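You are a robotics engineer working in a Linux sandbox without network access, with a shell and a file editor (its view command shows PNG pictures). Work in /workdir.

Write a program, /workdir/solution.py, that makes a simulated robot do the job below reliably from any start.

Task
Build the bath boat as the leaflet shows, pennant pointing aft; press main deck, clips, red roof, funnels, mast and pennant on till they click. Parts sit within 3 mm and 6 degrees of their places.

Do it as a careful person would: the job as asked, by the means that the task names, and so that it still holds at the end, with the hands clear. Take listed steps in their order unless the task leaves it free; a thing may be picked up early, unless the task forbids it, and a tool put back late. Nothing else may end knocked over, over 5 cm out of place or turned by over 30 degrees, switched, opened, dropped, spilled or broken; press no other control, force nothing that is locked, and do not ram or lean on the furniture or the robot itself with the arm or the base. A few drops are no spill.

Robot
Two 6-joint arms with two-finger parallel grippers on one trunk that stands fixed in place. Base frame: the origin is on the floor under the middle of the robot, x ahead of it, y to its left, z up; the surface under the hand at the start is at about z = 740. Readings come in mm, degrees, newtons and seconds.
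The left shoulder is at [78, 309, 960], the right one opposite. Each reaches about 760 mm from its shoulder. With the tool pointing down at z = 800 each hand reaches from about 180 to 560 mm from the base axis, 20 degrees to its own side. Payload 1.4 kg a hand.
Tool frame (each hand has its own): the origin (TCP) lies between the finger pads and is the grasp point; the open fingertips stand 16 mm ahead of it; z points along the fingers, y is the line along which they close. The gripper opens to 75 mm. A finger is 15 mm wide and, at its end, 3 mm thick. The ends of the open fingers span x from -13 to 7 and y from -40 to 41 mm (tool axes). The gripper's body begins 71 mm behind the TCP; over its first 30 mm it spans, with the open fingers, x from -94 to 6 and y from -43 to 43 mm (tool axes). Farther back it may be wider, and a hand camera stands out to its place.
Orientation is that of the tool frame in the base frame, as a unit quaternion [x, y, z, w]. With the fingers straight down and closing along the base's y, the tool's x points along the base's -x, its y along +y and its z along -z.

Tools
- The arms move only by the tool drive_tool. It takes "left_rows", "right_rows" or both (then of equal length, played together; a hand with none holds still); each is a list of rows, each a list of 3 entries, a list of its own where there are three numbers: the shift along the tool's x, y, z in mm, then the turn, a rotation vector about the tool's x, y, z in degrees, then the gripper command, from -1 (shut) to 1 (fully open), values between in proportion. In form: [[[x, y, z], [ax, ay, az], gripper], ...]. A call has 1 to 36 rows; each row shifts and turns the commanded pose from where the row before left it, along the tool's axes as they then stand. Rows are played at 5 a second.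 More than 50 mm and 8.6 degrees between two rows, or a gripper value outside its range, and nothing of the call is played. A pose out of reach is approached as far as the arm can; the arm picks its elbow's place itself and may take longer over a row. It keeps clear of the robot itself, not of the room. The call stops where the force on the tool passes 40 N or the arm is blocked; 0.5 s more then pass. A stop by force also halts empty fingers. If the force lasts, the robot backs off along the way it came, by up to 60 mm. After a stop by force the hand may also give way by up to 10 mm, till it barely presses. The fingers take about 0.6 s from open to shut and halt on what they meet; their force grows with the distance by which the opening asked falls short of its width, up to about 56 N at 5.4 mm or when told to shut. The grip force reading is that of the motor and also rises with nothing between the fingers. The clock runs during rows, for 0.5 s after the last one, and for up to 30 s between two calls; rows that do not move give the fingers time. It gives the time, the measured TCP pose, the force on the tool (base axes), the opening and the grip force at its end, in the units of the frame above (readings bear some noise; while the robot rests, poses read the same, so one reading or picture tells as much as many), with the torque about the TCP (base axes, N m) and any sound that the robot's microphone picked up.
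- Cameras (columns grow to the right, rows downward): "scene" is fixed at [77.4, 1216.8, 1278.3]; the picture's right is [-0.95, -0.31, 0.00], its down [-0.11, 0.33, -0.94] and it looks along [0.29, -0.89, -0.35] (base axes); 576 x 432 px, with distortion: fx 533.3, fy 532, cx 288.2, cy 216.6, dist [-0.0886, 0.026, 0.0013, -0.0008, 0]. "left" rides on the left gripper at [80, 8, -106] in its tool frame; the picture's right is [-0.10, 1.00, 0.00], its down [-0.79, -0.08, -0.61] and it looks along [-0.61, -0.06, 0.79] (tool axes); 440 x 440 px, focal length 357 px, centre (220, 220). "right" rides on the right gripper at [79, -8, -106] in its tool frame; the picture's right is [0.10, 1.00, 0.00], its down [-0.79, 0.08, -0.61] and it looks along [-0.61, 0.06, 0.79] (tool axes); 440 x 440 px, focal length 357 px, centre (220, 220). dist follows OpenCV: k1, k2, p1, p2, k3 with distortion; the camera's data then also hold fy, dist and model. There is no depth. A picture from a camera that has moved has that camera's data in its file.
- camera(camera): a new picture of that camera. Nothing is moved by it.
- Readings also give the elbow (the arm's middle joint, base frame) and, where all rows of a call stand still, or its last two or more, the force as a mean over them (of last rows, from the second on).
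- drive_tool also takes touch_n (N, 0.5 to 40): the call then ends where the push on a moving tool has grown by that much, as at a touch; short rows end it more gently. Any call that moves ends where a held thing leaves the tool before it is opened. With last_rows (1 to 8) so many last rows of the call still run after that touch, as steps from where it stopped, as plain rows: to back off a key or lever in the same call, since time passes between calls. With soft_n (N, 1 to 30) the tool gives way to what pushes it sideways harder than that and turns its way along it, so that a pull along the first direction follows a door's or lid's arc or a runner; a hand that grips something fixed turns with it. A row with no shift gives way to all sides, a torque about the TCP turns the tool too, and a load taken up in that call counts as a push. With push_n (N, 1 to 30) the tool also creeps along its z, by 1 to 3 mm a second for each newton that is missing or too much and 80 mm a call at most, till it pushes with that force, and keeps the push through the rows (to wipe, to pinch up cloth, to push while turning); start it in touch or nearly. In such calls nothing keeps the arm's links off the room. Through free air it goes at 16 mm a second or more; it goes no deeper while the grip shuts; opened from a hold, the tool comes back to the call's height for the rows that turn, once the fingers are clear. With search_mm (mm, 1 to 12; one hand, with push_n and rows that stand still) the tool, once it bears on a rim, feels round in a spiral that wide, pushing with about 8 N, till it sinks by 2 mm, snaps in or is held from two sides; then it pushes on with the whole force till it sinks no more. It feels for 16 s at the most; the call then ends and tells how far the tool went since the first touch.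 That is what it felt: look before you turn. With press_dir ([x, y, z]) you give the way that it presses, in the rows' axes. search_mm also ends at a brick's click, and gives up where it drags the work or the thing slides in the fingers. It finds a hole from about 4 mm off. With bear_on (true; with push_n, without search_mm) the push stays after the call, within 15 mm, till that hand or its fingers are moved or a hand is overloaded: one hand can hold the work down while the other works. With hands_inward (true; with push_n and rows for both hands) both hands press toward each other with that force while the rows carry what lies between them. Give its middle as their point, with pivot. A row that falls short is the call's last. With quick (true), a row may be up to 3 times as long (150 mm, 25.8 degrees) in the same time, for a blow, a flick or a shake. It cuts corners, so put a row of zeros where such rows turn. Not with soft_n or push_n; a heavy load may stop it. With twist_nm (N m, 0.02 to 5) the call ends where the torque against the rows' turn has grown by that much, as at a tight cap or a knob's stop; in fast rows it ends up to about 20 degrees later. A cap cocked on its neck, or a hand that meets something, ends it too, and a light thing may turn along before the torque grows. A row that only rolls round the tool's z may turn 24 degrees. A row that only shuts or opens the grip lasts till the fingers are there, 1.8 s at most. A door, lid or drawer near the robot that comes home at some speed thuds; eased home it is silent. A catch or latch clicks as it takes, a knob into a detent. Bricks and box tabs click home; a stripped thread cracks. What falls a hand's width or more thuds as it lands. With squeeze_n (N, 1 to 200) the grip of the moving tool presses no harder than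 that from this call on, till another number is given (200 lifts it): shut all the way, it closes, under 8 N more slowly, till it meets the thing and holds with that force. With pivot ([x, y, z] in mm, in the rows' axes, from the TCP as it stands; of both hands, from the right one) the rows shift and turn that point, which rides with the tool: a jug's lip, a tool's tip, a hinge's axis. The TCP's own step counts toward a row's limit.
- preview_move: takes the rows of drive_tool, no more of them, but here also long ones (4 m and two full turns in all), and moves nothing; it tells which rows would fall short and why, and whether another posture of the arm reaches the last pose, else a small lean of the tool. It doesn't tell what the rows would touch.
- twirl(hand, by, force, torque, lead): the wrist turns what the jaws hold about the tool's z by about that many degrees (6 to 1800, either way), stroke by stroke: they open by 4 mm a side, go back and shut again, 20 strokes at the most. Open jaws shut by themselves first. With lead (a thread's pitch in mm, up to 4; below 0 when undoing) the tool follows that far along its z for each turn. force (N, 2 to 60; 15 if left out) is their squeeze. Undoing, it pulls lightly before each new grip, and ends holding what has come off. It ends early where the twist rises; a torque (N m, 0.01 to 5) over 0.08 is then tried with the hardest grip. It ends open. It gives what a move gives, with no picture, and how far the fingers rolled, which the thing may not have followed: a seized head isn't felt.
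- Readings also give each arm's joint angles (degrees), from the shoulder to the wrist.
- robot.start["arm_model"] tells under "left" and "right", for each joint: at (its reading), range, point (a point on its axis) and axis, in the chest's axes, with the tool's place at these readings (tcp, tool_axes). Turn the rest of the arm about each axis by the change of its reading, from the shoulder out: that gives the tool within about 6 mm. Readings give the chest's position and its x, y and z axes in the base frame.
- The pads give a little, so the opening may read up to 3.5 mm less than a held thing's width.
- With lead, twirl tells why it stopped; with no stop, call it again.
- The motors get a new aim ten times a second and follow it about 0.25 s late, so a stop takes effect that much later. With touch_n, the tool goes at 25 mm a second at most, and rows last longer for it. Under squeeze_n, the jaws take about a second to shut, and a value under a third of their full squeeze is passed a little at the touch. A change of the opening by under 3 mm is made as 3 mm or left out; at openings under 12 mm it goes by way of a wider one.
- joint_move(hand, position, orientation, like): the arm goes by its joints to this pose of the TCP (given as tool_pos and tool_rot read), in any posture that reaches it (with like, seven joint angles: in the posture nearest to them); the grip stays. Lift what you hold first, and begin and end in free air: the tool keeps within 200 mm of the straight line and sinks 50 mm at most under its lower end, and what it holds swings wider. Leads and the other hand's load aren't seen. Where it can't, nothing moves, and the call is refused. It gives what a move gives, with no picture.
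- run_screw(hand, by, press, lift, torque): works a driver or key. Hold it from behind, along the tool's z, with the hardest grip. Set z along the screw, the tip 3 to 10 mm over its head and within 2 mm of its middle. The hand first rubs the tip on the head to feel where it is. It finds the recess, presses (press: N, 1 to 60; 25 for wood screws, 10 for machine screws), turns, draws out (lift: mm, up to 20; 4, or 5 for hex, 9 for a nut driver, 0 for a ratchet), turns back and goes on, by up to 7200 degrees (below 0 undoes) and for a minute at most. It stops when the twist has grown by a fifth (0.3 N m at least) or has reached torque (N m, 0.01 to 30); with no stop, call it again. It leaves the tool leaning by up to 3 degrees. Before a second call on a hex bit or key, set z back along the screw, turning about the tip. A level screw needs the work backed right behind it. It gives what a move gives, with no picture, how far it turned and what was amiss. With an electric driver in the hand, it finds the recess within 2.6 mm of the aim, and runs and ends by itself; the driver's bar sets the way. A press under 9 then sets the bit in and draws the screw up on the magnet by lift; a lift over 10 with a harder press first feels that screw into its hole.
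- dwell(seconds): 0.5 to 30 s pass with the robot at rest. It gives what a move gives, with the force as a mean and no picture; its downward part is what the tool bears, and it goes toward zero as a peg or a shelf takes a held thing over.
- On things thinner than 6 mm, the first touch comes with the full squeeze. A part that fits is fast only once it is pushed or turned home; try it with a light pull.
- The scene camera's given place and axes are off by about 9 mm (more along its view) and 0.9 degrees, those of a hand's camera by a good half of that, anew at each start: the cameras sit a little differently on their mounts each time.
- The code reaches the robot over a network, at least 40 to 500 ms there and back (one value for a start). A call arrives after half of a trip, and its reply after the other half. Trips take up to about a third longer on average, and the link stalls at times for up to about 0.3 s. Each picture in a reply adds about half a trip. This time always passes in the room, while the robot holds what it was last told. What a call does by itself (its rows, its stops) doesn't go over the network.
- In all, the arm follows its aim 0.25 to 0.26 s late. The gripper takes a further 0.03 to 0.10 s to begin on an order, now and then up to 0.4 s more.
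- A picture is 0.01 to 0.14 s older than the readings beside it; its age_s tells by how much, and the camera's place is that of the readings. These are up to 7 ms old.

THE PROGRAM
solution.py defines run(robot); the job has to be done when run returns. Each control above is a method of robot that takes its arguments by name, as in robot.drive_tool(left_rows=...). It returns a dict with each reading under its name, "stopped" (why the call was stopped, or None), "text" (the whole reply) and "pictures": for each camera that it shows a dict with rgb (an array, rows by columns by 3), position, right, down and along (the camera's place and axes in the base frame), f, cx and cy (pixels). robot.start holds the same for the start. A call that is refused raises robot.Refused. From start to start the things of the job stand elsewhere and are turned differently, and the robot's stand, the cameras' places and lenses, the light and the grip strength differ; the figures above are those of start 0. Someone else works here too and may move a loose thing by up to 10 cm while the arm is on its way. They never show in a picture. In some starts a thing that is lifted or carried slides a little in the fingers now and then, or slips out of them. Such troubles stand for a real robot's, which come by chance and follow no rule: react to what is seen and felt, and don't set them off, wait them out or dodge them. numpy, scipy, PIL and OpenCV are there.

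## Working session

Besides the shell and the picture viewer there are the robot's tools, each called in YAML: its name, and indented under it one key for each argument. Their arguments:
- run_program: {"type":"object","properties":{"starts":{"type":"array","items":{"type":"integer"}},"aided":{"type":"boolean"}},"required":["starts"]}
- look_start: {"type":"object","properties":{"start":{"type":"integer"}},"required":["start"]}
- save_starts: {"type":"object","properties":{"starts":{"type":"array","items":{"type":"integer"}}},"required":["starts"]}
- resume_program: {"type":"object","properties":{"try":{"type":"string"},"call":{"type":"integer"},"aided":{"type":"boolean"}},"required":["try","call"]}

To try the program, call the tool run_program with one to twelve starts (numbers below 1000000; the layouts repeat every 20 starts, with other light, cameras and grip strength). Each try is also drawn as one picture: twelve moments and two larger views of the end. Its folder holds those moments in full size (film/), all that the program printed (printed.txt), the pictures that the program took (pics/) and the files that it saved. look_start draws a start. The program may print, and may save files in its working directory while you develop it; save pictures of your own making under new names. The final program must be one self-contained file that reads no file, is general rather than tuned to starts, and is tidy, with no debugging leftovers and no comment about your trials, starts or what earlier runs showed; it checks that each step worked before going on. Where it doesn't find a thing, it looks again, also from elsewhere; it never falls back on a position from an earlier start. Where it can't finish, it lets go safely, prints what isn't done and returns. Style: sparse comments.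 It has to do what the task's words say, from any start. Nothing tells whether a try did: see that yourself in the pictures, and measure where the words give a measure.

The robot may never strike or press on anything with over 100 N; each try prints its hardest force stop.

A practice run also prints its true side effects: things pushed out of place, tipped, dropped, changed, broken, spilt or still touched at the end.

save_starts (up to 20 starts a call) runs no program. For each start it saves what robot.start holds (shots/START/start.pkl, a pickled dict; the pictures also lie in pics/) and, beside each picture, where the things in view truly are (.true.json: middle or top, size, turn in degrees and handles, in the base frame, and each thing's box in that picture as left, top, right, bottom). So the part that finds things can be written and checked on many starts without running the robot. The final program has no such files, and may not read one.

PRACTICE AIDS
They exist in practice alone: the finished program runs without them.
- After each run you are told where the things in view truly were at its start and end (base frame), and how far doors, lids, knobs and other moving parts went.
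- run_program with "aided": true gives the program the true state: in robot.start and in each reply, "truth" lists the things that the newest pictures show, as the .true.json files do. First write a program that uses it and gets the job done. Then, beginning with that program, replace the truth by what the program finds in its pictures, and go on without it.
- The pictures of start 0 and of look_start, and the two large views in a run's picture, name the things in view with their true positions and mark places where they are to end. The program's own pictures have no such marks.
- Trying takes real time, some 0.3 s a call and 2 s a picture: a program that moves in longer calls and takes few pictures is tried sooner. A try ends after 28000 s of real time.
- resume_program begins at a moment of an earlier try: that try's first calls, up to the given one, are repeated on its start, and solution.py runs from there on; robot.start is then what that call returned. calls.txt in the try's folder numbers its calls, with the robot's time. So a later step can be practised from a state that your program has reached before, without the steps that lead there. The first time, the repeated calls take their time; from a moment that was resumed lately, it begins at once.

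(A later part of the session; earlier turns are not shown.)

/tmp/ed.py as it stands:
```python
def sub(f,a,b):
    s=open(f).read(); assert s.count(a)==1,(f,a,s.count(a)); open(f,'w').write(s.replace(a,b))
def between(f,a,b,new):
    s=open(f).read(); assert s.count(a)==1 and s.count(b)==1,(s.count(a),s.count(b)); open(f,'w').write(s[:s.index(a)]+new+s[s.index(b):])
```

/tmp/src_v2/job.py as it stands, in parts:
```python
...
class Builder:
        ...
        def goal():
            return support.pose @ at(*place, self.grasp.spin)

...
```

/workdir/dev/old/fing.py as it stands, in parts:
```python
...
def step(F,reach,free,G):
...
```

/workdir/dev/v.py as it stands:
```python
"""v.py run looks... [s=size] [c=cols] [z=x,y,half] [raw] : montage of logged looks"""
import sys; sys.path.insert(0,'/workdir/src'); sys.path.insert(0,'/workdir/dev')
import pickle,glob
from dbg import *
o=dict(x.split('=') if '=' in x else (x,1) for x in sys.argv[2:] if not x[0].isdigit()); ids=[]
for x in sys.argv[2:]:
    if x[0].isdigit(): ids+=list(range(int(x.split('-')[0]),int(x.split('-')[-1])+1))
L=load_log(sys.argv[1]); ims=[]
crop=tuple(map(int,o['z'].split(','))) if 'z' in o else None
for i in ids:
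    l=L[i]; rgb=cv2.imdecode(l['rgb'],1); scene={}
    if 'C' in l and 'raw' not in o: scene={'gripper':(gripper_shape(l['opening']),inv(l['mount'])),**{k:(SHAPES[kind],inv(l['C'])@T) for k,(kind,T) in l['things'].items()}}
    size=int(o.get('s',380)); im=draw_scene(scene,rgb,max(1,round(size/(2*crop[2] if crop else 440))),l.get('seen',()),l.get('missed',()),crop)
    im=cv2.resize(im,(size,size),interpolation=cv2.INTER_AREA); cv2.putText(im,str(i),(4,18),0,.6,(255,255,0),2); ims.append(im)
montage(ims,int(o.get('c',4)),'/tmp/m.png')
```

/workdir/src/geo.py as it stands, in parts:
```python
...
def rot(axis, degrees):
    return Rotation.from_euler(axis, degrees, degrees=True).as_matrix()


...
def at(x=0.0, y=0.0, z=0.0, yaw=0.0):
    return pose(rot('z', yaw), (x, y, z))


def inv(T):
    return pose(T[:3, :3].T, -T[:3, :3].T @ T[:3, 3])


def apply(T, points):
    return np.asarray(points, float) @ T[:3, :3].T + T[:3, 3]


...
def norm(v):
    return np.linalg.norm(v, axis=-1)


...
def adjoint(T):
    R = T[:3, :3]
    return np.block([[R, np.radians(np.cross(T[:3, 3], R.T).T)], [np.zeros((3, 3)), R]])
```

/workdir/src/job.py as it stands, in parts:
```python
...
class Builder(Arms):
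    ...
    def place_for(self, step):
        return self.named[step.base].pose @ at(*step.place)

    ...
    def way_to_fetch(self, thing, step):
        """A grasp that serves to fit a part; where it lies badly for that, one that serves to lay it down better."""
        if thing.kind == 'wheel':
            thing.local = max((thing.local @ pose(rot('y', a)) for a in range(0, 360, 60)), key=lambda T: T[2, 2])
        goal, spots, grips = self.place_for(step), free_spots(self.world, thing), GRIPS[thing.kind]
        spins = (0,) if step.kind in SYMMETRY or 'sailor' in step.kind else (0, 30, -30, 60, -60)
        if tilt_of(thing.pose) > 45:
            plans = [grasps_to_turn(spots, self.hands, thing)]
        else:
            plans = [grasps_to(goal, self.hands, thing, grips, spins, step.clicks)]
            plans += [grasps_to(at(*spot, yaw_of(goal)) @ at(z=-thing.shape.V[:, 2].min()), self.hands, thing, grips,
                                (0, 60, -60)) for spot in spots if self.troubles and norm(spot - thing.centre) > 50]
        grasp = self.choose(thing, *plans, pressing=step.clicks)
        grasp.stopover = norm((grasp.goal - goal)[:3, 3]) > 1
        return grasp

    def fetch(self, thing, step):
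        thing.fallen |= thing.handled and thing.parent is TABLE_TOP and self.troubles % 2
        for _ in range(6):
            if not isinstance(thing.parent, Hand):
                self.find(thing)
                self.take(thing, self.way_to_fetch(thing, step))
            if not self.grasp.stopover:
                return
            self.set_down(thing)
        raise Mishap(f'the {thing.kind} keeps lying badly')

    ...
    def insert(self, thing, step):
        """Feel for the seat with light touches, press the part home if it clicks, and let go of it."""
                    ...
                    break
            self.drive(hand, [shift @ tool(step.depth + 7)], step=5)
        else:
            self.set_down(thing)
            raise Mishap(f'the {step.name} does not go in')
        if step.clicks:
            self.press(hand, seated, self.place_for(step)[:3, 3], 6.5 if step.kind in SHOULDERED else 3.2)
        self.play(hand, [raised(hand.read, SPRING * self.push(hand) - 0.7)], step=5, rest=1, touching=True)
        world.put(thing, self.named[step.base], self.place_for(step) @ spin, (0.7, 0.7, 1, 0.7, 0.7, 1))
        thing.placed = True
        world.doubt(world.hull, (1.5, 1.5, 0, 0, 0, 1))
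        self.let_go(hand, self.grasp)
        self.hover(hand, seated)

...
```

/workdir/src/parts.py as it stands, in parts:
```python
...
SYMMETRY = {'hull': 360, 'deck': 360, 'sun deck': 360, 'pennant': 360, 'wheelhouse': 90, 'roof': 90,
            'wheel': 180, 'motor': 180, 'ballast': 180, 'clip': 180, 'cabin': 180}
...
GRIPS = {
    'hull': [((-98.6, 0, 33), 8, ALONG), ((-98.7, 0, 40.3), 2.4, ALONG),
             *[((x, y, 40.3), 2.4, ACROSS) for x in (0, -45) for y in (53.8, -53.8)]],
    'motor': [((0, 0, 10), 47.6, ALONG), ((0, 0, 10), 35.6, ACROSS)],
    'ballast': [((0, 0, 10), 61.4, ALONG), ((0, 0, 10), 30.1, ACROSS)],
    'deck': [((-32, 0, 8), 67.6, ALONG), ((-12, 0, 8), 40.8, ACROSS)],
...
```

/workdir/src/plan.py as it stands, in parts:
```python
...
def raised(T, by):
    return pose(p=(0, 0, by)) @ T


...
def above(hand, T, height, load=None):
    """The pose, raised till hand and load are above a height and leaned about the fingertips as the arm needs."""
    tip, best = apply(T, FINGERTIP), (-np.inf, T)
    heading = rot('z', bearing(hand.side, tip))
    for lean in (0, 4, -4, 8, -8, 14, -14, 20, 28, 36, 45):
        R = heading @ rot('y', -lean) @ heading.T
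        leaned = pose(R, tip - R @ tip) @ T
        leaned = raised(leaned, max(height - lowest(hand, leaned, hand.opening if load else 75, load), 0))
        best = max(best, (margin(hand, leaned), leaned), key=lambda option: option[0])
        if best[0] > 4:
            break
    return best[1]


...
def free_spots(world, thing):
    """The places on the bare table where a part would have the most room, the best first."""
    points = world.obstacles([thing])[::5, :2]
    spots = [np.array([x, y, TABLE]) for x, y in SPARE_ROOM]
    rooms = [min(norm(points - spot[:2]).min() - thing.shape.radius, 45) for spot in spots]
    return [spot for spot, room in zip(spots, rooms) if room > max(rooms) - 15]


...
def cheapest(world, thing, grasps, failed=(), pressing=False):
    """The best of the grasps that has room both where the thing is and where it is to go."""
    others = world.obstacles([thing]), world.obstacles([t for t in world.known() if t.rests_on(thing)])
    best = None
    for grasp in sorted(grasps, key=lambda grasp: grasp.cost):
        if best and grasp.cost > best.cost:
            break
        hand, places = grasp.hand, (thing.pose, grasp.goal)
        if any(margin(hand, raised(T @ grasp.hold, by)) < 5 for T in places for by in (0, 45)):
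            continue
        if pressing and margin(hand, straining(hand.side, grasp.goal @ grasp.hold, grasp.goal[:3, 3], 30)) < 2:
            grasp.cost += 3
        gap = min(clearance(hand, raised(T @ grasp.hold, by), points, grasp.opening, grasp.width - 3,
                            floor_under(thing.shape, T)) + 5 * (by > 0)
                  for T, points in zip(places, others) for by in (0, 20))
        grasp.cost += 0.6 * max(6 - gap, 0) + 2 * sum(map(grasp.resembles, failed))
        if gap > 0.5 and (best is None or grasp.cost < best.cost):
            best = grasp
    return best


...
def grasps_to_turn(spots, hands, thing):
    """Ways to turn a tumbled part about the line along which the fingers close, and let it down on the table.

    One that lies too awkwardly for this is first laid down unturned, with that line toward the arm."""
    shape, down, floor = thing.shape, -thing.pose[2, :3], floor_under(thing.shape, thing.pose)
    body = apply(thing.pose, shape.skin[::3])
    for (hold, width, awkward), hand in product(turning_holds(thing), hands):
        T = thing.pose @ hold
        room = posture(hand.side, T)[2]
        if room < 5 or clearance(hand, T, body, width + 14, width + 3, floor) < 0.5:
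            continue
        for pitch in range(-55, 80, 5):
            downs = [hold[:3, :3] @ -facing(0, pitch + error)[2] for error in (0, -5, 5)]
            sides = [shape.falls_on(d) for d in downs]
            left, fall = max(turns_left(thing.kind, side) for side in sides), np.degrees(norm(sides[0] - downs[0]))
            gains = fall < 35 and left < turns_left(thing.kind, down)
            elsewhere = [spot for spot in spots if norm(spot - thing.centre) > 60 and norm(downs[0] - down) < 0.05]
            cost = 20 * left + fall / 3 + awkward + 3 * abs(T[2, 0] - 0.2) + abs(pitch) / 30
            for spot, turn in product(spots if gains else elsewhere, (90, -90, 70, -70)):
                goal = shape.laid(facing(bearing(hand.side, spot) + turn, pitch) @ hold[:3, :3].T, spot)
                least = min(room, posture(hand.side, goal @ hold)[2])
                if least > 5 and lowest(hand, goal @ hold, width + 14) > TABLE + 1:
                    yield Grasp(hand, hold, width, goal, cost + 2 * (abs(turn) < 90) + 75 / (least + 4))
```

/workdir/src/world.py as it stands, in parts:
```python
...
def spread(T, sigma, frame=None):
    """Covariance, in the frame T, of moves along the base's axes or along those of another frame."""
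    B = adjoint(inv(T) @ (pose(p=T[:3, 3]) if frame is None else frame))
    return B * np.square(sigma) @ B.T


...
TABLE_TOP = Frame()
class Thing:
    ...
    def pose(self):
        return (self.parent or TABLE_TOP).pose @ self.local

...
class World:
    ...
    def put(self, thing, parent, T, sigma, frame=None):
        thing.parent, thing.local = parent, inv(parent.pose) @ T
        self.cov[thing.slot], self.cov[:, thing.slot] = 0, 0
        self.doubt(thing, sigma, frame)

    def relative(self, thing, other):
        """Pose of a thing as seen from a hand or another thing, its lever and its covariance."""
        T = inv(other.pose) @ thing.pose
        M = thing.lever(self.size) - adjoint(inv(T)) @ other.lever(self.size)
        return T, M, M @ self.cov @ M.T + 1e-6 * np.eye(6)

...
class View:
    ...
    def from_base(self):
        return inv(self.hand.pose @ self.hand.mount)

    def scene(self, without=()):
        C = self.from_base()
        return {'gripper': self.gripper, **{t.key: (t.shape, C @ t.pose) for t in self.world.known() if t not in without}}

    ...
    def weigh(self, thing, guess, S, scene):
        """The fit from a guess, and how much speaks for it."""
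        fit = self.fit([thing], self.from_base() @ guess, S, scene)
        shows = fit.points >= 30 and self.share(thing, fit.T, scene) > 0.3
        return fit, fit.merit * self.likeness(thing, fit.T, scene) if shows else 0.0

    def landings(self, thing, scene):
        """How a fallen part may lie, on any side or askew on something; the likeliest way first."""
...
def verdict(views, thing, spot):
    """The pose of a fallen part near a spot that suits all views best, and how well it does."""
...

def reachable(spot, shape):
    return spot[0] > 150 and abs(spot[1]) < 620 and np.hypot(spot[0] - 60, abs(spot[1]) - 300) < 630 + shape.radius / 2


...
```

```bash
cd /workdir; cat dev/hook.py; cat dev/mk.py; cat dev/exp_drop.py; grep -h "grasp" runs/039_start37/debug.txt | head -30
```

```text
# ---- debug hooks (dev only)
import pickle, time as _time, traceback, os, sys, zlib
np.set_printoptions(precision=1, suppress=True, linewidth=200, sign=' ')
LOG = []; PUSH = []; NOTES = []
CALLS = [0]
_out = open('debug.txt', 'w')
def say(*a):
    print(*a, file=_out); _out.flush()
_print = print
def print(*a, **k):
    if 'file' in k: return _print(*a, **k)
    NOTES.append('%d %s' % (CALLS[0], ' '.join(map(str, a)))); say('!!!!!', CALLS[0], *a)
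def _rel(b, hand):
    t = b.load(hand)
    st = getattr(b, 'dbg_step', None)
    if t and st and t.kind == st[1] and st[2] in b.named:
        T = inv(b.named[st[2]].pose @ at(*st[3])) @ t.pose
        if norm(T[:3, 3]) < 60:
            return 'rel %s' % np.r_[T[:3, 3], Rotation.from_matrix(T[:3, :3]).as_euler('zyx', degrees=True)[::-1]]
    return ''
TRUTH = []
class _Robot:
    def __init__(s, r): s.r = r; s.start = r.start; s.Refused = r.Refused
    def __getattr__(s, k):
        f = getattr(s.r, k)
        def g(**kw):
            CALLS[0] += 1
            r = f(**kw)
            if r.get('truth') and k == 'camera': TRUTH.append((CALLS[0], r['truth']))
            if CALLS[0] == 3: say(list(r))
            if k == 'camera' and r.get('heard'): say(CALLS[0], 'heard at picture', r['heard'])
            if r.get('heard') and 'snap' not in r['heard']: NOTES.append('%d heard %s' % (CALLS[0], r['heard'][:60]))
            return r
        return g
_play, _look, _pic = Arms.play, Arms.look, Arms.picture
def play(self, hand, aims, grip=None, *a, **kw):
    p0 = hand.pose
    try:
        return _play(self, hand, aims, grip, *a, **kw)
    finally:
        r = self.reply; s = hand.side
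        if hand in self.aims: PUSH.append((s, self.aims[hand], hand.read, r.get(s + '_mean force', r[s + '_contact_force']), r[s + '_wrist_torque'], CALLS[0]))
        say('%4d  %s d%s e%s F%s o%.1f %s %s %s %s' % (CALLS[0], s[0], (hand.pose[:3, 3] - p0[:3, 3]), (hand.read[:3, 3] - aims[-1][:3, 3]) if aims else '', np.array(r.get(s + '_mean force', r[s + '_contact_force'])).round().astype(int), r[s + '_opening'],
          'T' if kw.get('touching') else '', _rel(self, hand), 'stopped:' + r['stopped'][:150] if r['stopped'] else '', {k: v for k, v in r.items() if not k.startswith(('left', 'right', 'chest', 'text', 'time_s', 'stopped', 'pictures', 'truth')) or 'reach' in k} or ''))
        if r['stopped']: NOTES.append('%d stop %s' % (CALLS[0], r['stopped'][:70]))
_log = open('log.pkl', 'wb')
def flush():
    if LOG and LOG[-1]: pickle.dump(LOG[-1], _log); _log.flush(); LOG[-1] = None
def picture(self, hand):
    p = _pic(self, hand); flush()
    LOG.append(dict(call=CALLS[0], side=hand.side, rgb=cv2.imencode('.png', p)[1], before=zlib.compress(pickle.dumps(self.world), 1)))
    return p
def look(self, hand, suspects=()):
    t0 = _time.process_time(); load = self.load(hand); l0 = load.local if load else None; w = self.world; n0 = len(LOG)
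    lost = {t for t in w.things if not t.trust}; old = {t: t.pose for t in w.known()}
    v = _look(self, hand, suspects)
    LOG[-1].update(things={t.key: (t.kind, t.pose) for t in w.known()}, C=hand.pose @ hand.mount, mount=hand.mount, opening=hand.opening, seen={t.key: f.score for t, f in v.seen.items()}, missed=[t.key for t in v.missed],
                   step=getattr(self, 'dbg_step', None) and tuple(self.dbg_step), read=hand.read, held=[t.key for t in w.things if t.parent is hand], warmth=np.median(hand.warmth), suspects=[t.key for t in suspects])
    slip = untwist(inv(at(*FINGERTIP)) @ load.local @ inv(l0) @ at(*FINGERTIP)) if load and load.parent is hand else None
    moved = ['%s%s' % (t.key, (t.pose - old[t])[:3, 3]) for t in v.seen if t in old and t.parent is TABLE_TOP and norm((t.pose - old[t])[:3, 3]) > 8]
    found = [t.key for t in lost if t.trust]; st = getattr(self, 'dbg_step', None)
    own = ['own%s' % untwist(inv(at(*st[3])) @ t.local) for t in suspects if t.placed and st]
    say('%4d LOOK#%d%s %s %s MISS%s %s %s %s %s %s %.1fs' % (CALLS[0], len(LOG) - 1, '+' * (len(LOG) - n0 - 1), hand.side[0], ' '.join('%s:%d' % (t.key.split()[0][:5], f.score * 100) for t, f in v.seen.items()), [t.key for t in v.missed],
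        'slip%s' % slip if slip is not None and norm(slip) > 0.8 else '', _rel(self, hand), 'FOUND%s' % found if found else '', 'MOVED%s' % moved if moved else '', ' '.join(own), _time.process_time() - t0))
    if slip is not None and norm(slip) > 3: NOTES.append('%d slip %s %s' % (CALLS[0], load.kind, slip))
    if moved and CALLS[0] > 45: NOTES.append('%d moved %s' % (CALLS[0], moved))
    return v
Arms.play, Arms.look, Arms.picture = play, look, picture
_fit = Builder.fit_part
def fit_part(self, step, *a, **kw):
    if step[0] == STOP_AT: raise KeyboardInterrupt
    self.dbg_step = step
    pickle.dump({k: v for k, v in self.__dict__.items() if k != 'robot' and k != 'reply'} | {'reply': {k: v for k, v in self.reply.items() if k != 'pictures'}}, open('ck_%d.pkl' % CALLS[0], 'wb'))
    say('=====', step[0], 'call', CALLS[0], 't', self.reply['time_s'])
    r = _fit(self, step, *a, **kw)
    if step[0] in self.named:
        e = untwist(inv(at(*step[3])) @ self.named[step[0]].local)
        say('   PLACED', step[0], e, 'click', self.clicked, 'hull', self.world.hull.pose[:3, 3], round(yaw_of(self.world.hull.pose), 1))
        if norm(e[:3]) > 2.4: NOTES.append('%d off %s %s' % (CALLS[0], step[0], e))
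    return r
Builder.fit_part = fit_part
_plan = cheapest
Thing.fallen = False; Thing.laid_up = np.zeros(3); Builder.tried = []; Builder.troubles = 0; Grasp.stopover = False
def cheapest(world, thing, *a, **kw):
    t0 = _time.process_time(); g = _plan(world, thing, *a, **kw)
    if g: say('   grasp', thing.key, g.hand.side, 'yaw', round(yaw_of((thing.pose @ g.hold)[:3, :3] @ DOWN)), 'pitch', round(np.degrees(np.arcsin(-(thing.pose @ g.hold)[2, 0]))), '->', round(np.degrees(np.arcsin(-(g.goal @ g.hold)[2, 0]))), 'spin', g.spin, 'at', apply(g.hold, FINGERTIP), 'cost %.1f' % g.cost, 'thing', thing.pose[:3, 3], round(yaw_of(thing.pose), 1), 'down', -thing.pose[2, :3], *(('goal', g.goal[:3, 3], -g.goal[2, :3]) if tilt_of(thing.pose) > 45 else ()), '%.1fs' % (_time.process_time() - t0))
    else: say('   grasp NONE', thing.key, thing.pose[:3, 3], -thing.pose[2, :3])
    return g
_verdict = verdict
def verdict(views, thing, spot):
    t0 = _time.process_time(); e, T = _verdict(views, thing, spot)
    say('   VERDICT', thing.key, len(views), 'views %.2f' % e, *((apply(T, thing.shape.centre), 'down', -T[2, :3], 'z', T[:3, 2]) if e else ()), '%.0fs' % (_time.process_time() - t0))
    return e, T
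def run(robot):
    b = Builder.__new__(Builder) if RESUME else Builder(_Robot(robot)); b.robot = _Robot(robot); t0 = _time.time()
    try:
        if RESUME:
            b.__dict__.update(pickle.load(open(RESUME, 'rb'))); CALLS[0] = int(RESUME.split('_')[-1][:-4])
            b.note(robot.start if 'left_tool_rot' in robot.start else b.reply)
            experiment(b) if 'experiment' in globals() else b.assemble()
        else:
            b.build()
    except KeyboardInterrupt:
        pass
    except Exception:
        print(traceback.format_exc()[-700:])
    flush(); pickle.dump(PUSH, open('push.pkl', 'wb')); pickle.dump(TRUTH, open('truth.pkl', 'wb'))
    _print('\n'.join(n[:140] if 'File' not in n else n for n in (NOTES if len(NOTES) < 15 else NOTES[:7] + ['...'] + NOTES[-7:]))); _print('named', len(b.named), 'calls', CALLS[0], 'looks', len(LOG), 'real %.0f' % (_time.time() - t0), 'cpu %.0f' % _time.process_time())
"""mk.py [final] [stop=name] [resume=path] [exp=file] : builds ../solution.py"""
import sys,re
a=dict(x.split('=',1) if '=' in x else (x,1) for x in sys.argv[1:])
mods=['geo','vis','parts','kin','world','plan','job']
out=''
for m in mods:
    s=open(f'/workdir/src/{m}.py').read()
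    s=re.sub(r'^from (%s) import \*\n'%'|'.join(mods),'',s,flags=re.M).strip('\n')
    out+=s+'\n\n\n'
out=out.rstrip('\n')+'\n'
if 'final' not in a:
    out+=f"\nSTOP_AT={a.get('stop')!r}\nRESUME={a.get('resume')!r}\nSAVE_WORLD={'save' in a}\n"+open('/workdir/dev/hook.py').read()
    out+='''
import sys as _sys, types as _types
_m = _types.ModuleType('solmod'); _m.__dict__.update(globals()); _sys.modules['solmod'] = _m
for _c in [v for v in list(globals().values()) if isinstance(v, type) and v.__module__ == Builder.__module__]: _c.__module__ = 'solmod'
Frame.__reduce__ = lambda s: 'TABLE_TOP'
Thing.__getstate__ = lambda s: {k: v for k, v in s.__dict__.items() if k != 'shape'}
Thing.__setstate__ = lambda s, d: s.__dict__.update(d, shape=SHAPES[d['kind']])
'''
    if 'exp' in a: out+=open(a['exp']).read()
open('/workdir/solution.py','w').write(out)
compile(out,'solution.py','exec')

DROP = ['motor', 'ballast', 'deck', 'cabin', 'sun deck', 'wheelhouse', 'roof']
_insert = Builder.insert
def insert(self, thing, step):
    if step.name in DROP:
        DROP.remove(step.name)
        rng = np.random.default_rng(int(abs(self.robot.start['left_tool_pos'][0]) * 10) + len(DROP) + SEED)
        hand = thing.parent
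        self.make_room(hand, step)
        T = raised(self.place_for(step), step.depth + 35) @ inv(thing.local)
        path = route(self.world, hand, above(hand, T, ceiling(self.world, [T]), thing), thing)
        k = int(rng.integers(1, len(path)))
        self.drive(hand, path[:k], step=35)
        self.drive(hand, path[k:k + 2], OPEN, step=35, rest=2)
        say('   dropped at', thing.pose[:3, 3], k, len(path))
        self.lose(thing, 'was dropped on purpose')
    return _insert(self, thing, step)
Builder.insert = insert
SEED = 0
   grasp hull 0 left yaw 7 pitch 20 -> 20 spin 0 at [-98.6   0.   33. ] cost 2.3 thing [ 564.9   55.1  739.9] -83.4 down [-0.  0. -1.] 0.1s
   grasp motor 1 left yaw 0 pitch 6 -> 5 spin 0 at [  0.   0.  10.] cost 3.7 thing [ 426.4  365.1  744.8] -90.0 down [-0. -0. -1.] 0.2s
   grasp ballast 2 left yaw 0 pitch 6 -> 5 spin 0 at [  0.   0.  10.] cost 3.9 thing [ 427.1  450.5  744.7] -90.5 down [-0. -0. -1.] 0.2s
   grasp deck 3 left yaw 0 pitch 30 -> 30 spin 0 at [-32.   0.   8.] cost 5.7 thing [ 631.6  363.2  744.4] -90.1 down [ 0.  0. -1.] 0.0s
   grasp wheel 4 left yaw 1 pitch 10 -> 10 spin 0 at [  0.   0.  10.] cost 1.4 thing [ 454.9  272.6  774. ] -89.7 down [-0.2 -0.  -1. ] 0.0s
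   grasp clip 6 left yaw 0 pitch 10 -> 10 spin 0 at [  0.    3.5  10. ] cost 6.2 thing [ 534.2  385.9  746.9] -90.4 down [ 0. -0. -1.] 0.6s
   grasp clip 5 left yaw 0 pitch 11 -> 10 spin 0 at [  0.   0.  10.] cost 5.2 thing [ 533.5  325.9  746.7] -89.6 down [ 0. -0. -1.] 0.3s
   grasp clip 5 left yaw -88 pitch 10 -> 10 spin 0 at [  2.7   0.   17.5] cost 2.4 thing [ 317.7  171.6  776. ] -88.5 down [ 0.  0. -1.] 0.7s
   grasp cabin 7 left yaw -90 pitch -5 -> -5 spin 0 at [  0.   0.  13.] cost 6.8 thing [ 503.4  451.4  744.5] -89.8 down [ 0. -0. -1.] 0.1s
   grasp sun deck 8 right yaw 0 pitch 35 -> 34 spin 0 at [ 20.   0.  15.] cost 4.9 thing [ 649.7 -168.7  744.4] -89.7 down [-0.  0. -1.] 0.1s
   grasp life ring 9 right yaw 75 pitch 15 -> 15 spin 0 at [ 0.   0.   2.8] cost 6.9 thing [ 576.9 -339.5  744.7] -90.0 down [-0.  0. -1.] 4.8s
   grasp wheelhouse 10 right yaw 0 pitch 30 -> 30 spin 0 at [  0.   0.  12.] cost 6.4 thing [ 653.  -263.7  744.1] -89.7 down [ 0. -0. -1.] 0.1s
   grasp roof 11 right yaw 0 pitch 30 -> 31 spin 0 at [ 0.   0.   3.5] cost 8.5 thing [ 653.3 -338.7  744.1] -89.5 down [ 0. -0. -1.] 0.1s
   grasp orange sailor 12 right yaw -45 pitch 0 -> 0 spin 0 at [ 0.  0.  9.] cost 3.4 thing [ 429.9 -244.8  744.5] -90.1 down [ 0. -0. -1.] 2.1s
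   grasp green sailor 13 right yaw 60 pitch 20 -> 20 spin 0 at [ 0.  0.  9.] cost 5.5 thing [ 429.4 -159.6  744.4] -90.0 down [ 0.  0. -1.] 2.0s
   grasp blue sailor 14 right yaw 75 pitch 10 -> 10 spin 0 at [ 0.  0.  9.] cost 4.8 thing [ 430.3 -330.7  744.3] -90.1 down [-0. -0. -1.] 1.2s
   grasp mast 15 right yaw 0 pitch 15 -> 15 spin 0 at [  0.   0.  32.] cost 3.8 thing [ 578.4 -274.4  744.5] -90.0 down [ 0. -0. -1.] 1.1s
   grasp mast 15 right yaw 0 pitch 14 -> 15 spin 0 at [  0.    0.   15.5] cost 3.9 thing [ 576.5 -275.   745.3] -90.0 down [ 0.  0. -1.] 1.1s
   grasp mast 15 right yaw 14 pitch 21 -> 30 spin 0 at [  0.   0.  32.] cost 5.9 thing [ 584.5 -274.5  749.8] -89.9 down [-0.   0.2 -1. ] 0.9s
   grasp mast 15 right yaw 15 pitch 15 -> 15 spin 0 at [  0.   0.  32.] cost 4.0 thing [ 577.8 -275.1  746.1] -89.9 down [-0.  0. -1.] 1.3s
   grasp funnel 17 right yaw 75 pitch 30 -> 30 spin 0 at [  0.   0.  24.] cost 6.1 thing [ 577.8 -148.5  744.7] -90.0 down [ 0. -0. -1.] 1.7s
   grasp funnel 17 right yaw 47 pitch 10 -> 10 spin 0 at [-1.9  1.9 65.9] cost 2.2 thing [390.7  -7.  780.5] -87.9 down [ 0.  0. -1.] 0.3s
   grasp funnel 16 right yaw 45 pitch 20 -> 20 spin 0 at [  0.   0.  38.] cost 4.3 thing [ 578.3 -208.7  744.7] -90.0 down [ 0. -0. -1.] 0.9s
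   grasp pennant 18 right yaw 76 pitch 10 -> 10 spin 0 at [ 0.  0.  4.] cost 4.3 thing [ 503.4 -319.9  744.4] -88.9 down [ 0.  0. -1.] 0.2s
   grasp crown 20 right yaw 45 pitch 10 -> 11 spin 0 at [ 0.  0.  3.] cost 4.3 thing [ 502.3 -149.3  745.1] -90.0 down [-0. -0. -1.] 3.2s
   grasp crown 19 right yaw 45 pitch 10 -> 11 spin 0 at [ 0.  0.  3.] cost 4.1 thing [ 502.6 -209.4  745. ] -90.2 down [-0. -0. -1.] 2.1s
```

```bash
cd /workdir; sed -n 305,330p src/world.py; cat dev/fv.py; ls dev
```

```text
        return sorted((thing for thing in things if size(thing) > 400), key=size, reverse=True)

    def follow_boat(self, suspects):
        world, hull = self.world, self.world.hull
        riders = [t for t in world.boat() if t.placed and t not in suspects and t.kind != 'wheel']
        world.doubt(hull, (0.3, 0.3, 0, 0, 0, 0.2))
        T, _, S = world.relative(hull, self.hand)
        jolt, prior = spread(hull.pose, JOLT), inv(self.hand.mount) @ T
        here = self.fit([hull, *riders], prior, S, self.scene())
        if here.merit < 0.65:
            here = max(here, self.fit([hull, *riders], prior, S + jolt, self.scene()), key=lambda fit: fit.merit)
        if here.merit < 0.65 and (here.points > 100 or not hull.trust):
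            guess, there = self.relocate([hull, *riders])
            if there.score > max(FIRST_FIT, 1.2 * here.score) and there.points > max(100, here.points / 2):
                if self.adopt(hull, guess, there, LOOSE, riders):
                    return
        self.follow(hull, [jolt], self.showing(riders))

    def follow_all(self, suspects=()):
        """Fit all known things: first the load, then the boat as a whole, then the rest."""
        world, hull, grip = self.world, self.world.hull, self.hand.pose @ at(*FINGERTIP)
        for thing in world.things:
            if thing.parent is self.hand:
                world.doubt(thing, np.multiply(SLIP, 0.08), grip)
                self.follow(thing, [spread(thing.pose, np.multiply(SLIP, k), grip) for k in (1, 2.5)])
        if hull.parent and (self.showing([hull]) or not hull.trust):
"""fv.py : multi-view verdict on logged looks"""
import sys,time; sys.path.insert(0,'/workdir/src'); sys.path.insert(0,'/workdir/dev')
from dbg import *
import world
np.set_printoptions(precision=1,suppress=True,linewidth=200)
SET=[('042_start3','motor',(29,30,31),(300,388,765),'x, z=(3,-9,0)'),('042_start3','motor',(21,22),(419,205,752),'top'),('042_start3','ballast',(96,97,98,99),(498,673,756),'FALSE'),('042_start3','ballast',(118,119,120,121),(470,681,740),'FALSE'),
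('042_start3','ballast',(134,135,136,137),(517,673,750),'FALSE'),('041_start4','cabin',(110,111,115),(502,274,770),'?'),('041_start0','motor',(22,25,26),(403,157,771),'foot'),('041_start3','motor',(21,22,23),(453,197,758),'y'),
('038_start49','cabin',(19,22,23),(256,60,756),'top'),('041_start4','motor',(28,29,30),(298,397,765),'x'),('041_start2','ballast',(34,35),(508,245,756),'y'),('042_start5','deck',(55,56,59),(540,180,756),'foot'),('042_start5','ballast',(35,36,37),None,'?')]
_w=View.weigh; rec=[]
def wg(self,thing,guess,S,scene):
    r=_w(self,thing,guess,S,scene); f=sys._getframe(1)
    if f.f_code.co_name in('verdict','<listcomp>'): rec.append((r[1],guess))
    return r
View.weigh=wg
for run,kind,ids,spot,label in SET[int(sys.argv[1])::int(sys.argv[2])]:
    L=load_log(run); views=[]; t0=time.time()
    for i in ids:
        l=L[i]; w=world_before(l); h=w.hands[l['side']]; t=[t for t in w.things if t.kind==kind and not t.placed][0]
        if spot is None: spot=apply(l['things'][t.key][1],t.shape.centre)
        t.parent=None; v=View(w,h,cv2.imdecode(l['rgb'],1)); v.follow_all(); views.append(v)
    rec.clear(); e,T=verdict(views,t,np.array(spot)); n=len(ids)
    print(run,kind,label,'-> %.2f'%e,*((apply(T,t.shape.centre),'down',-T[2,:3]*10,'z',T[:3,2]*10) if e else ()),'%.0fs'%(time.time()-t0))
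    opts=sorted([([r[0] for r in rec[k:k+n]],rec[k][1]) for k in range(0,len(rec),n)],key=lambda o:-sum(o[0]))
    for ev,P in [o for o in opts if o[1] is T][:1]+[o for o in opts if o[1][:3,2]@T[:3,2]<0.8 or abs(o[1][2,:3]@T[2,:3])<0.8][:1]: print('      ',np.array(ev).round(2).tolist(),apply(P,t.shape.centre),-P[2,:3]*10,P[:3,2]*10)
berth.py
cover.py
creep.py
crop.py
dbg.py
e_side.py
ed.py
exp
exp_drop.py
exp_fallen.py
exp_slip.py
exp_sway.py
exp_tamp.py
fc.py
fs.py
fsee.py
fsee2.py
fset.py
fv.py
hook.py
lm.py
mk.py
mkexp.sh
mont.py
old
p.py
q.sh
r1.py
refine.py
rep.py
src_ctx4
src_ctx5
src_ctx7
src_ctx8
src_ctx9a
t1.py
t10.py
t11.py
t1_0.pkl
t2.py
t5.py
t6.py
t7.py
t8.py
t9.py
tc.py
td.py
te.py
tg.py
tm.py
tr.py
ts.py
turn.py
v.py
z.py
```

```bash
cd /workdir; grep -n "VERDICT\|LOOK\|!!!!!" runs/043_start0/debug.txt | sed -n 18,50p | cut -c1-170; cat dev/ed.py; cat dev/berth.py | head -40
```

```text
63:  63 LOOK#23 r hull:67 deck:72 motor:61 wheel:72 cabin:81 balla:89 clip:84 MISS[]      0.7s
66:  66 LOOK#24 l hull:77 deck:84 motor:56 wheel:68 cabin:89 MISS[]      0.8s
68:  68 LOOK#25 l hull:69 motor:67 funne:97 green:85 MISS[]      1.3s
69:   VERDICT motor 1 3 views 0.22 [ 398.6  169.2  777.9] down [ 0.   0.1 -1. ] z [-0.1  0.   1. ] 13s
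71:  70 LOOK#26 l hull:56 wheel:73 deck:91 motor:55 MISS[]   FOUND['motor 1']   4.0s
74:  73 LOOK#27 r hull:66 motor:58 deck:75 wheel:72 cabin:83 balla:82 clip:72 MISS[]    MOVED['motor 1[-8.   5.8  9.1]']  0.4s
77:  76 LOOK#28 l hull:68 deck:82 motor:58 wheel:64 cabin:91 MISS[]    MOVED['motor 1[-7.9  5.9  8.1]']  0.9s
79:  78 LOOK#29 l hull:68 motor:65 funne:94 green:99 MISS[]    MOVED['motor 1[-8.1  6.1  9.7]']  0.5s
80:   VERDICT motor 1 3 views 0.19 [ 410.6  167.4  759.3] down [-0.  -0.4 -0.9] z [-0.4  0.   0.9] 13s
82:  80 LOOK#30 l hull:74 sun:82 funne:85 green:76 funne:98 crown:92 MISS[]      0.6s
84:  82 LOOK#31 l hull:58 sun:89 crown:95 crown:93 motor:63 MISS[]   FOUND['motor 1']   4.6s
87:  86 LOOK#33+ r hull:67 deck:78 wheel:70 cabin:84 clip:75 motor:64 MISS[]    MOVED['motor 1[ 14.5  43.4 -19.3]']  5.5s
90:  90 LOOK#35+ l hull:65 deck:88 wheel:61 MISS['motor 1']      6.0s
92:  92 LOOK#36 l hull:63 motor:38 green:97 crown:97 MISS[]    MOVED['motor 1[-7.5  2.  13.2]']  1.1s
93:   VERDICT motor 1 3 views 0.20 [ 394.9  167.4  782.6] down [-0.1 -0.  -1. ] z [-0.   0.1  1. ] 15s
95:  94 LOOK#37 l hull:65 green:75 MISS[]      3.8s
97:  96 LOOK#38 l hull:59 funne:97 crown:95 motor:74 MISS[]   FOUND['motor 1']   5.5s
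100:  99 LOOK#39 r hull:67 deck:74 motor:59 wheel:70 cabin:83 balla:92 clip:73 MISS[]      0.8s
103: 102 LOOK#40 l hull:79 deck:85 motor:56 wheel:72 cabin:81 MISS[]      1.0s
105: 104 LOOK#41 l hull:72 motor:65 funne:95 green:79 MISS[]      0.4s
106:   VERDICT motor 1 3 views 0.17 [ 398.8  169.9  778. ] down [-0. -0. -1.] z [-0.1  0.   1. ] 13s
108: 106 LOOK#42 l hull:58 green:80 funne:97 motor:70 MISS[]   FOUND['motor 1']   4.9s
111: 109 LOOK#43 r hull:68 deck:77 motor:57 wheel:74 cabin:82 balla:87 clip:75 MISS[]      0.4s
114: 112 LOOK#44 l hull:79 deck:84 motor:58 wheel:70 cabin:82 MISS[]      0.9s
116: 114 LOOK#45 l hull:72 motor:64 green:83 MISS[]      0.7s
117:   VERDICT motor 1 3 views 0.19 [ 411.9  166.3  757.2] down [ 0.1  0.4 -0.9] z [-0.4  0.1  0.9] 14s
119: 116 LOOK#46 l hull:72 green:73 orang:98 MISS[]      0.7s
121: 118 LOOK#47 l hull:81 funne:98 funne:93 MISS[]      0.2s
128: 125 LOOK#48 l hull:64 wheel:70 MISS[]      3.5s
131: 128 LOOK#49 r hull:76 deck:57 green:70 funne:80 crown:93 MISS[]      0.8s
134: 131 LOOK#50 l hull:51 deck:84 cabin:78 wheel:72 balla:87 clip:79 clip:85 motor:59 MISS[]   FOUND['motor 1']   3.3s
137: 134 LOOK#51 r hull:57 deck:73 motor:60 wheel:69 cabin:82 balla:90 clip:83 MISS[]    MOVED['motor 1[  8.7  -8.4 -10. ]']  1.2s
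140: 137 LOOK#52 l hull:74 deck:81 motor:59 wheel:71 cabin:82 clip:59 MISS[]    MOVED['motor 1[  7.6 -10.   -8.3]']  0.9s
def _p(f): return f if '/' in f or '.' in f else f'/workdir/src/{f}.py'
def sub(f,a,b):
    f=_p(f); s=open(f).read(); assert s.count(a)==1,(f,a,s.count(a)); open(f,'w').write(s.replace(a,b))
def between(f,a,b,new):
    f=_p(f); s=open(f).read(); assert s.count(a)==1 and s.count(b)==1,(s.count(a),s.count(b)); open(f,'w').write(s[:s.index(a)]+new+s[s.index(b):])
"""berth.py x,y,yaw ... : planner costs for all steps on the nominal layout"""
import sys; sys.path.insert(0,'/workdir/src'); sys.path.insert(0,'/workdir/dev')
from plan import *
from t8 import NOM
import time
np.set_printoptions(precision=0,suppress=True,linewidth=200)
def fresh(H,dx=0,dy=0):
    W=World()
    for h in W.hands.values():
        s=1 if h.side=='left' else -1
        h.mount=pose(Rotation.from_matrix(np.c_[[-.1*s,1,0],[-.79,-.08*s,-.61],[-.61,-.06*s,.79]]).as_matrix(),(80,8*s,-106))
    W.put(W.hull,TABLE_TOP,H,LOOSE); W.hull.trust=1
    for k,x,y in NOM:
        t=next(t for t in W.things if t.kind==k and not t.parent); W.put(t,TABLE_TOP,at(x+dx,y+dy,STAND_HEIGHT.get(k,TRAY),-90),LOOSE); t.trust=1
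    return W
def one(a):
    x,y,yaw,dx,dy=a; W=fresh(at(x,y,TABLE,yaw),dx,dy); named={'hull':W.hull}; out=[]
    for st,t in zip(STEPS,W.things[1:]):
        goal=named[st.base].pose@at(*st.place); spins=(0,) if st.kind in SYMMETRY or 'sailor' in st.kind else (0,30,-30,60,-60)
        g=plan_grasp(W,W.hands.values(),t,GRIPS[t.kind],goal,spins,st.clicks)
        out.append((st.name,g and (g.cost,g.hand.side[0],round(180-tilt_of(g.hold)),round(yaw_of((goal@at(yaw=g.spin)@g.hold)[:3,:3]@DOWN)),g.spin,g.gap,min(margin(g.hand,T@g.hold) for T in (t.pose,goal@at(yaw=g.spin))),25*give(g.hand.side,goal@at(yaw=g.spin)@g.hold,goal[:3,3])[3:])))
        W.put(t,named[st.base],goal,LOOSE); named[st.name]=t
    return out
if __name__=='__main__':
    from multiprocessing import Pool
    A=[(list(map(float,a.split(',')))+[0,0])[:5] for a in sys.argv[1:] if a!='v']
    for a,out in zip(A,Pool(2).map(one,A)):
        print(a,'total %.1f'%sum(g[0] if g else 20 for _,g in out),' '.join('%s:%s'%(n.replace('starboard ','s').replace('port ','p')[:5],'%.0f'%g[0] if g else 'NONE') for n,g in out))
        if 'v' in sys.argv:
            for n,g in out: print('   %-17s'%n,g and 'cost %.1f %s pitch %d yaw %d spin %d gap %.1f margin %.0f give %s'%g)
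```

```bash
cd /workdir; export OMP_NUM_THREADS=1 OPENBLAS_NUM_THREADS=1; python3 dev/v.py 043_start0 23 24 25 27 28 29 s=330 c=3
```

```text
(no output)
```

View /tmp/m.png

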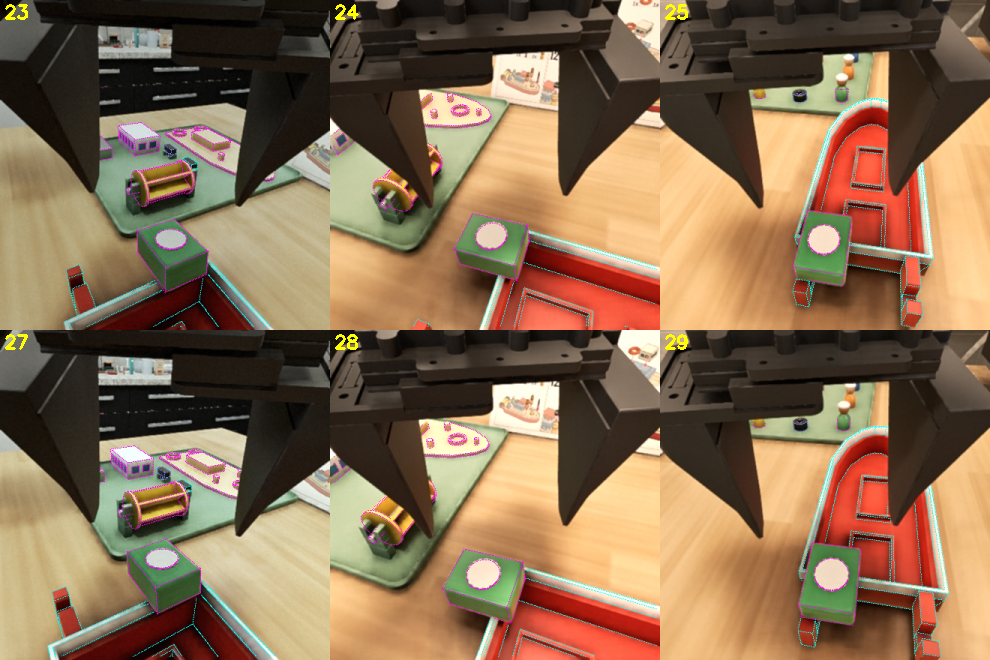

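```bash
cd /workdir; export OMP_NUM_THREADS=1 OPENBLAS_NUM_THREADS=1; cp -r src dev/src_ctx10a; cat > /tmp/e1.py <<'EOF'
import sys; sys.path.insert(0,'/workdir/dev'); from ed import *
between('world','def verdict(views, thing, spot):','def reachable(spot, shape):','''def verdict(views, thing, spot):
    """The pose of a fallen part near a spot that suits all views best, and how well it does."""
    scenes, best = [view.scene([thing]) for view in views], (0.0, None)
    for k, view in enumerate(views):
        near = [way for way in view.landings(thing, scenes[k])
                if norm(apply(way.pose, thing.shape.centre) - spot) < 30 + thing.shape.radius]
        for way in near[:5]:
            # The view before settles how far off the part is.
            sight = pose(view.from_base()[:3, :3].T, apply(way.pose, thing.shape.centre))
            fit = views[k - 1].weigh(thing, way.pose, spread(way.pose, (2, 2, 15, 4, 4, 4), sight), scenes[k - 1])[0]
            for T in way.pose, inv(views[k - 1].from_base()) @ fit.T:
                S = spread(T, (2.5, 2.5, 2.5, 2, 2, 3))
                odds = way.odds * (1.25 if T[:3, 2] @ thing.laid_up > 0.7 else 1)
                evidence = odds * np.mean([v.weigh(thing, T, S, scene)[1] for v, scene in zip(views, scenes)])
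                best = max(best, (evidence, T), key=lambda option: option[0])
    return best


''')
sub('world','''    def relative(self, thing, other):''','''    def redescribe(self, thing, turn):
        """Turn a thing's frame by one of the turns that leave it looking the same."""
        B, thing.local = adjoint(inv(turn)), thing.local @ turn
        self.cov[thing.slot] = B @ self.cov[thing.slot]
        self.cov[:, thing.slot] = self.cov[:, thing.slot] @ B.T

    def relative(self, thing, other):''')
between('job','''        if thing.kind == 'wheel':
            thing.local = max(''','''        spins = (0,) if step.kind''','''        goal, spots, grips = self.place_for(step), free_spots(self.world, thing), GRIPS[thing.kind]
        twins = [at(yaw=yaw) @ pose(rot('y', roll)) for yaw in range(0, 360, SYMMETRY.get(thing.kind, 90))
                 for roll in range(0, 360, 60 if thing.kind == 'wheel' else 360)]
        self.world.redescribe(thing, max(twins, key=lambda turn: np.trace(goal[:3, :3].T @ (thing.pose @ turn)[:3, :3])))
''')
sub('job',"thing.fallen |= thing.handled and thing.parent is TABLE_TOP and self.troubles % 2","thing.fallen |= thing.parent is TABLE_TOP and self.troubles % 2 and (thing.handled or self.troubles > 2)")
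sub('job',"""        world.put(thing, self.named[step.base], self.place_for(step) @ spin, (0.7""","""        world.put(thing, self.named[step.base], self.place_for(step), (0.7""")
sub('plan',"if best[0] > 4:","if best[0] > 9:")
sub('plan',"raised(T @ grasp.hold, by)) < 5 for","raised(T @ grasp.hold, by)) < 8 for")
sub('plan',"if room < 5 or clearance","if room < 8 or clearance")
sub('plan',"if least > 5 and lowest","if least > 8 and lowest")
EOF
python3 /tmp/e1.py
sed -i "s/^SET=\[/SET=[('043_start0','motor',(23,24,25),(395,160,785),'foot (388,153,795)'),('043_start0','motor',(27,28,29),(395,160,785),'foot'),('043_start0','motor',(39,40,41),(395,160,785),'foot'),('043_start0','motor',(43,44,45),(395,160,785),'foot'),/" dev/fv.py
sed -i "s/^    if f.f_code.co_name in('verdict','<listcomp>'): rec/    if f.f_code.co_name in('verdict','<listcomp>') and S[:3,:3].trace()<100: rec/" dev/fv.py
(python3 dev/fv.py 0 2 > /tmp/a.txt 2>&1 &  python3 dev/fv.py 1 2 > /tmp/b.txt 2>&1; wait); cat /tmp/a.txt /tmp/b.txt
```

```text
043_start0 motor foot (388,153,795) -> 0.36 [388.4 152.7 791.5] down [ -0.8  -0.2 -10. ] z [-0.2  0.8 10. ] 21s
       [0.37, 0.38, 0.52] [388.4 152.7 791.5] [ -0.8  -0.2 -10. ] [-0.2  0.8 10. ]
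       [0.15, 0.12, 0.29] [388.6 160.1 781.9] [8.9 0.2 4.6] [ 0.   8.9 -4.6]
043_start0 motor foot -> 0.36 [388.9 153.1 792. ] down [ -0.8  -0.2 -10. ] z [-0.2  0.8 10. ] 21s
       [0.37, 0.39, 0.5] [388.9 153.1 792. ] [ -0.8  -0.2 -10. ] [-0.2  0.8 10. ]
       [0.17, 0.25, 0.23] [388.4 154.8 791.8] [ 1.9 -0.2  9.8] [ 0.1 -1.9 -9.8]
042_start3 motor x, z=(3,-9,0) -> 0.32 [302.  388.7 762.9] down [10.  -0.4 -0.1] z [ 3.5 -9.4  0.1] 18s
       [0.45, 0.27, 0.33] [302.  388.7 762.9] [10.  -0.4 -0.1] [ 3.5 -9.4  0.1]
       [0.46, 0.31, 0.24] [301.7 389.  763.2] [10.   0.4  0. ] [-3.4  9.4 -0. ]
042_start3 ballast FALSE -> 0.00 19s
042_start3 ballast FALSE -> 0.00 1s
041_start0 motor foot -> 0.36 [385.3 158.5 792.5] down [  0.8  -0.3 -10. ] z [ 0.4  0.8 10. ] 19s
       [0.41, 0.41, 0.45] [385.3 158.5 792.5] [  0.8  -0.3 -10. ] [ 0.4  0.8 10. ]
       [0.12, 0.3, 0.34] [421.7 155.4 760.4] [-0.6 10.  -0.1] [-10.   -0.7   0.1]
038_start49 cabin top -> 0.36 [255.6  60.  756.4] down [ 0.  0. 10.] z [ -0.  -0. -10.] 44s
       [0.3, 0.41, 0.47] [255.6  60.  756.4] [ 0.  0. 10.] [ -0.  -0. -10.]
       [0.16, 0.29, 0.42] [255.6  60.8 757. ] [ -0.1   0.1 -10. ] [ 0.1  0.1 10. ]
041_start2 ballast y -> 0.64 [506.7 244.3 760. ] down [-0.9  9.9 -1.2] z [ 6.5 -7.5  1.2] 50s
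       [0.68, 0.71] [506.7 244.3 760. ] [-0.9  9.9 -1.2] [ 6.5 -7.5  1.2]
       [0.67, 0.71] [506.7 244.3 760.1] [0.9 9.9 1.2] [-6.5  7.5 -1.2]
042_start5 ballast ? -> 0.77 [462.3 214.  755.8] down [ 1.9  0.4 -9.8] z [ 0.1 -2.   9.8] 37s
       [0.75, 0.8, 0.76] [462.3 214.  755.8] [ 1.9  0.4 -9.8] [ 0.1 -2.   9.8]
       [0.75, 0.8, 0.76] [462.3 213.9 755.6] [-1.9  0.4  9.8] [-0.1  2.  -9.8]
043_start0 motor foot -> 0.34 [389.7 155.5 787.3] down [ -0.4  -0.5 -10. ] z [-0.5  0.4 10. ] 21s
       [0.34, 0.41, 0.45] [389.7 155.5 787.3] [ -0.4  -0.5 -10. ] [-0.5  0.4 10. ]
       [0.15, 0.11, 0.24] [387.4 160.3 782. ] [ 8.8 -0.2  4.7] [-0.3  8.8 -4.7]
043_start0 motor foot -> 0.34 [387.9 154.4 793.9] down [ 1.5  0.  -9.9] z [0.  1.5 9.9] 21s
       [0.35, 0.39, 0.46] [387.9 154.4 793.9] [ 1.5  0.  -9.9] [0.  1.5 9.9]
       [0.17, 0.12, 0.27] [388.1 160.5 781.1] [8.8 0.3 4.8] [ 0.2  8.8 -4.8]
042_start3 motor top -> 0.61 [419.2 206.6 752.3] down [ 0.   0.4 10. ] z [  0.4  -0.  -10. ] 12s
       [0.72, 0.61] [419.2 206.6 752.3] [ 0.   0.4 10. ] [  0.4  -0.  -10. ]
       [0.72, 0.65] [401.2 212.7 792.7] [ 8.5 -0.6  5.3] [-8.4  1.2 -5.3]
042_start3 ballast FALSE -> 0.00 1s
041_start4 cabin ? -> 0.68 [501.2 273.9 770. ] down [ 0.   5.3 -8.5] z [5.3 0.  8.5] 42s
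       [0.82, 0.75, 0.84] [501.2 273.9 770. ] [ 0.   5.3 -8.5] [5.3 0.  8.5]
       [0.81, 0.75, 0.83] [501.2 273.9 770.1] [-0.  -5.3 -8.5] [5.3 0.  8.5]
041_start3 motor y -> 0.44 [453.2 196.8 756. ] down [ 0.  10.   0.4] z [-6.   8.  -0.4] 22s
       [0.47, 0.41, 0.54] [453.2 196.8 756. ] [ 0.  10.   0.4] [-6.   8.  -0.4]
       [0.37, 0.34, 0.44] [453.8 196.1 755.8] [-0.  10.  -0.4] [ 6.  -8.   0.4]
041_start4 motor x -> 0.47 [306.4 385.2 762.3] down [10.   0.3 -0.8] z [ 4.5 -8.9  0.8] 21s
       [0.45, 0.65, 0.44] [306.4 385.2 762.3] [10.   0.3 -0.8] [ 4.5 -8.9  0.8]
       [0.42, 0.72, 0.38] [307.5 386.7 762. ] [9.9 1.  0.7] [-4.5  8.9 -0.7]
042_start5 deck foot -> 0.73 [539.2 181.9 756.3] down [  0.6   0.  -10. ] z [ 0.  -0.6 10. ] 32s
       [0.74, 0.68, 0.77] [539.2 181.9 756.3] [  0.6   0.  -10. ] [ 0.  -0.6 10. ]
```

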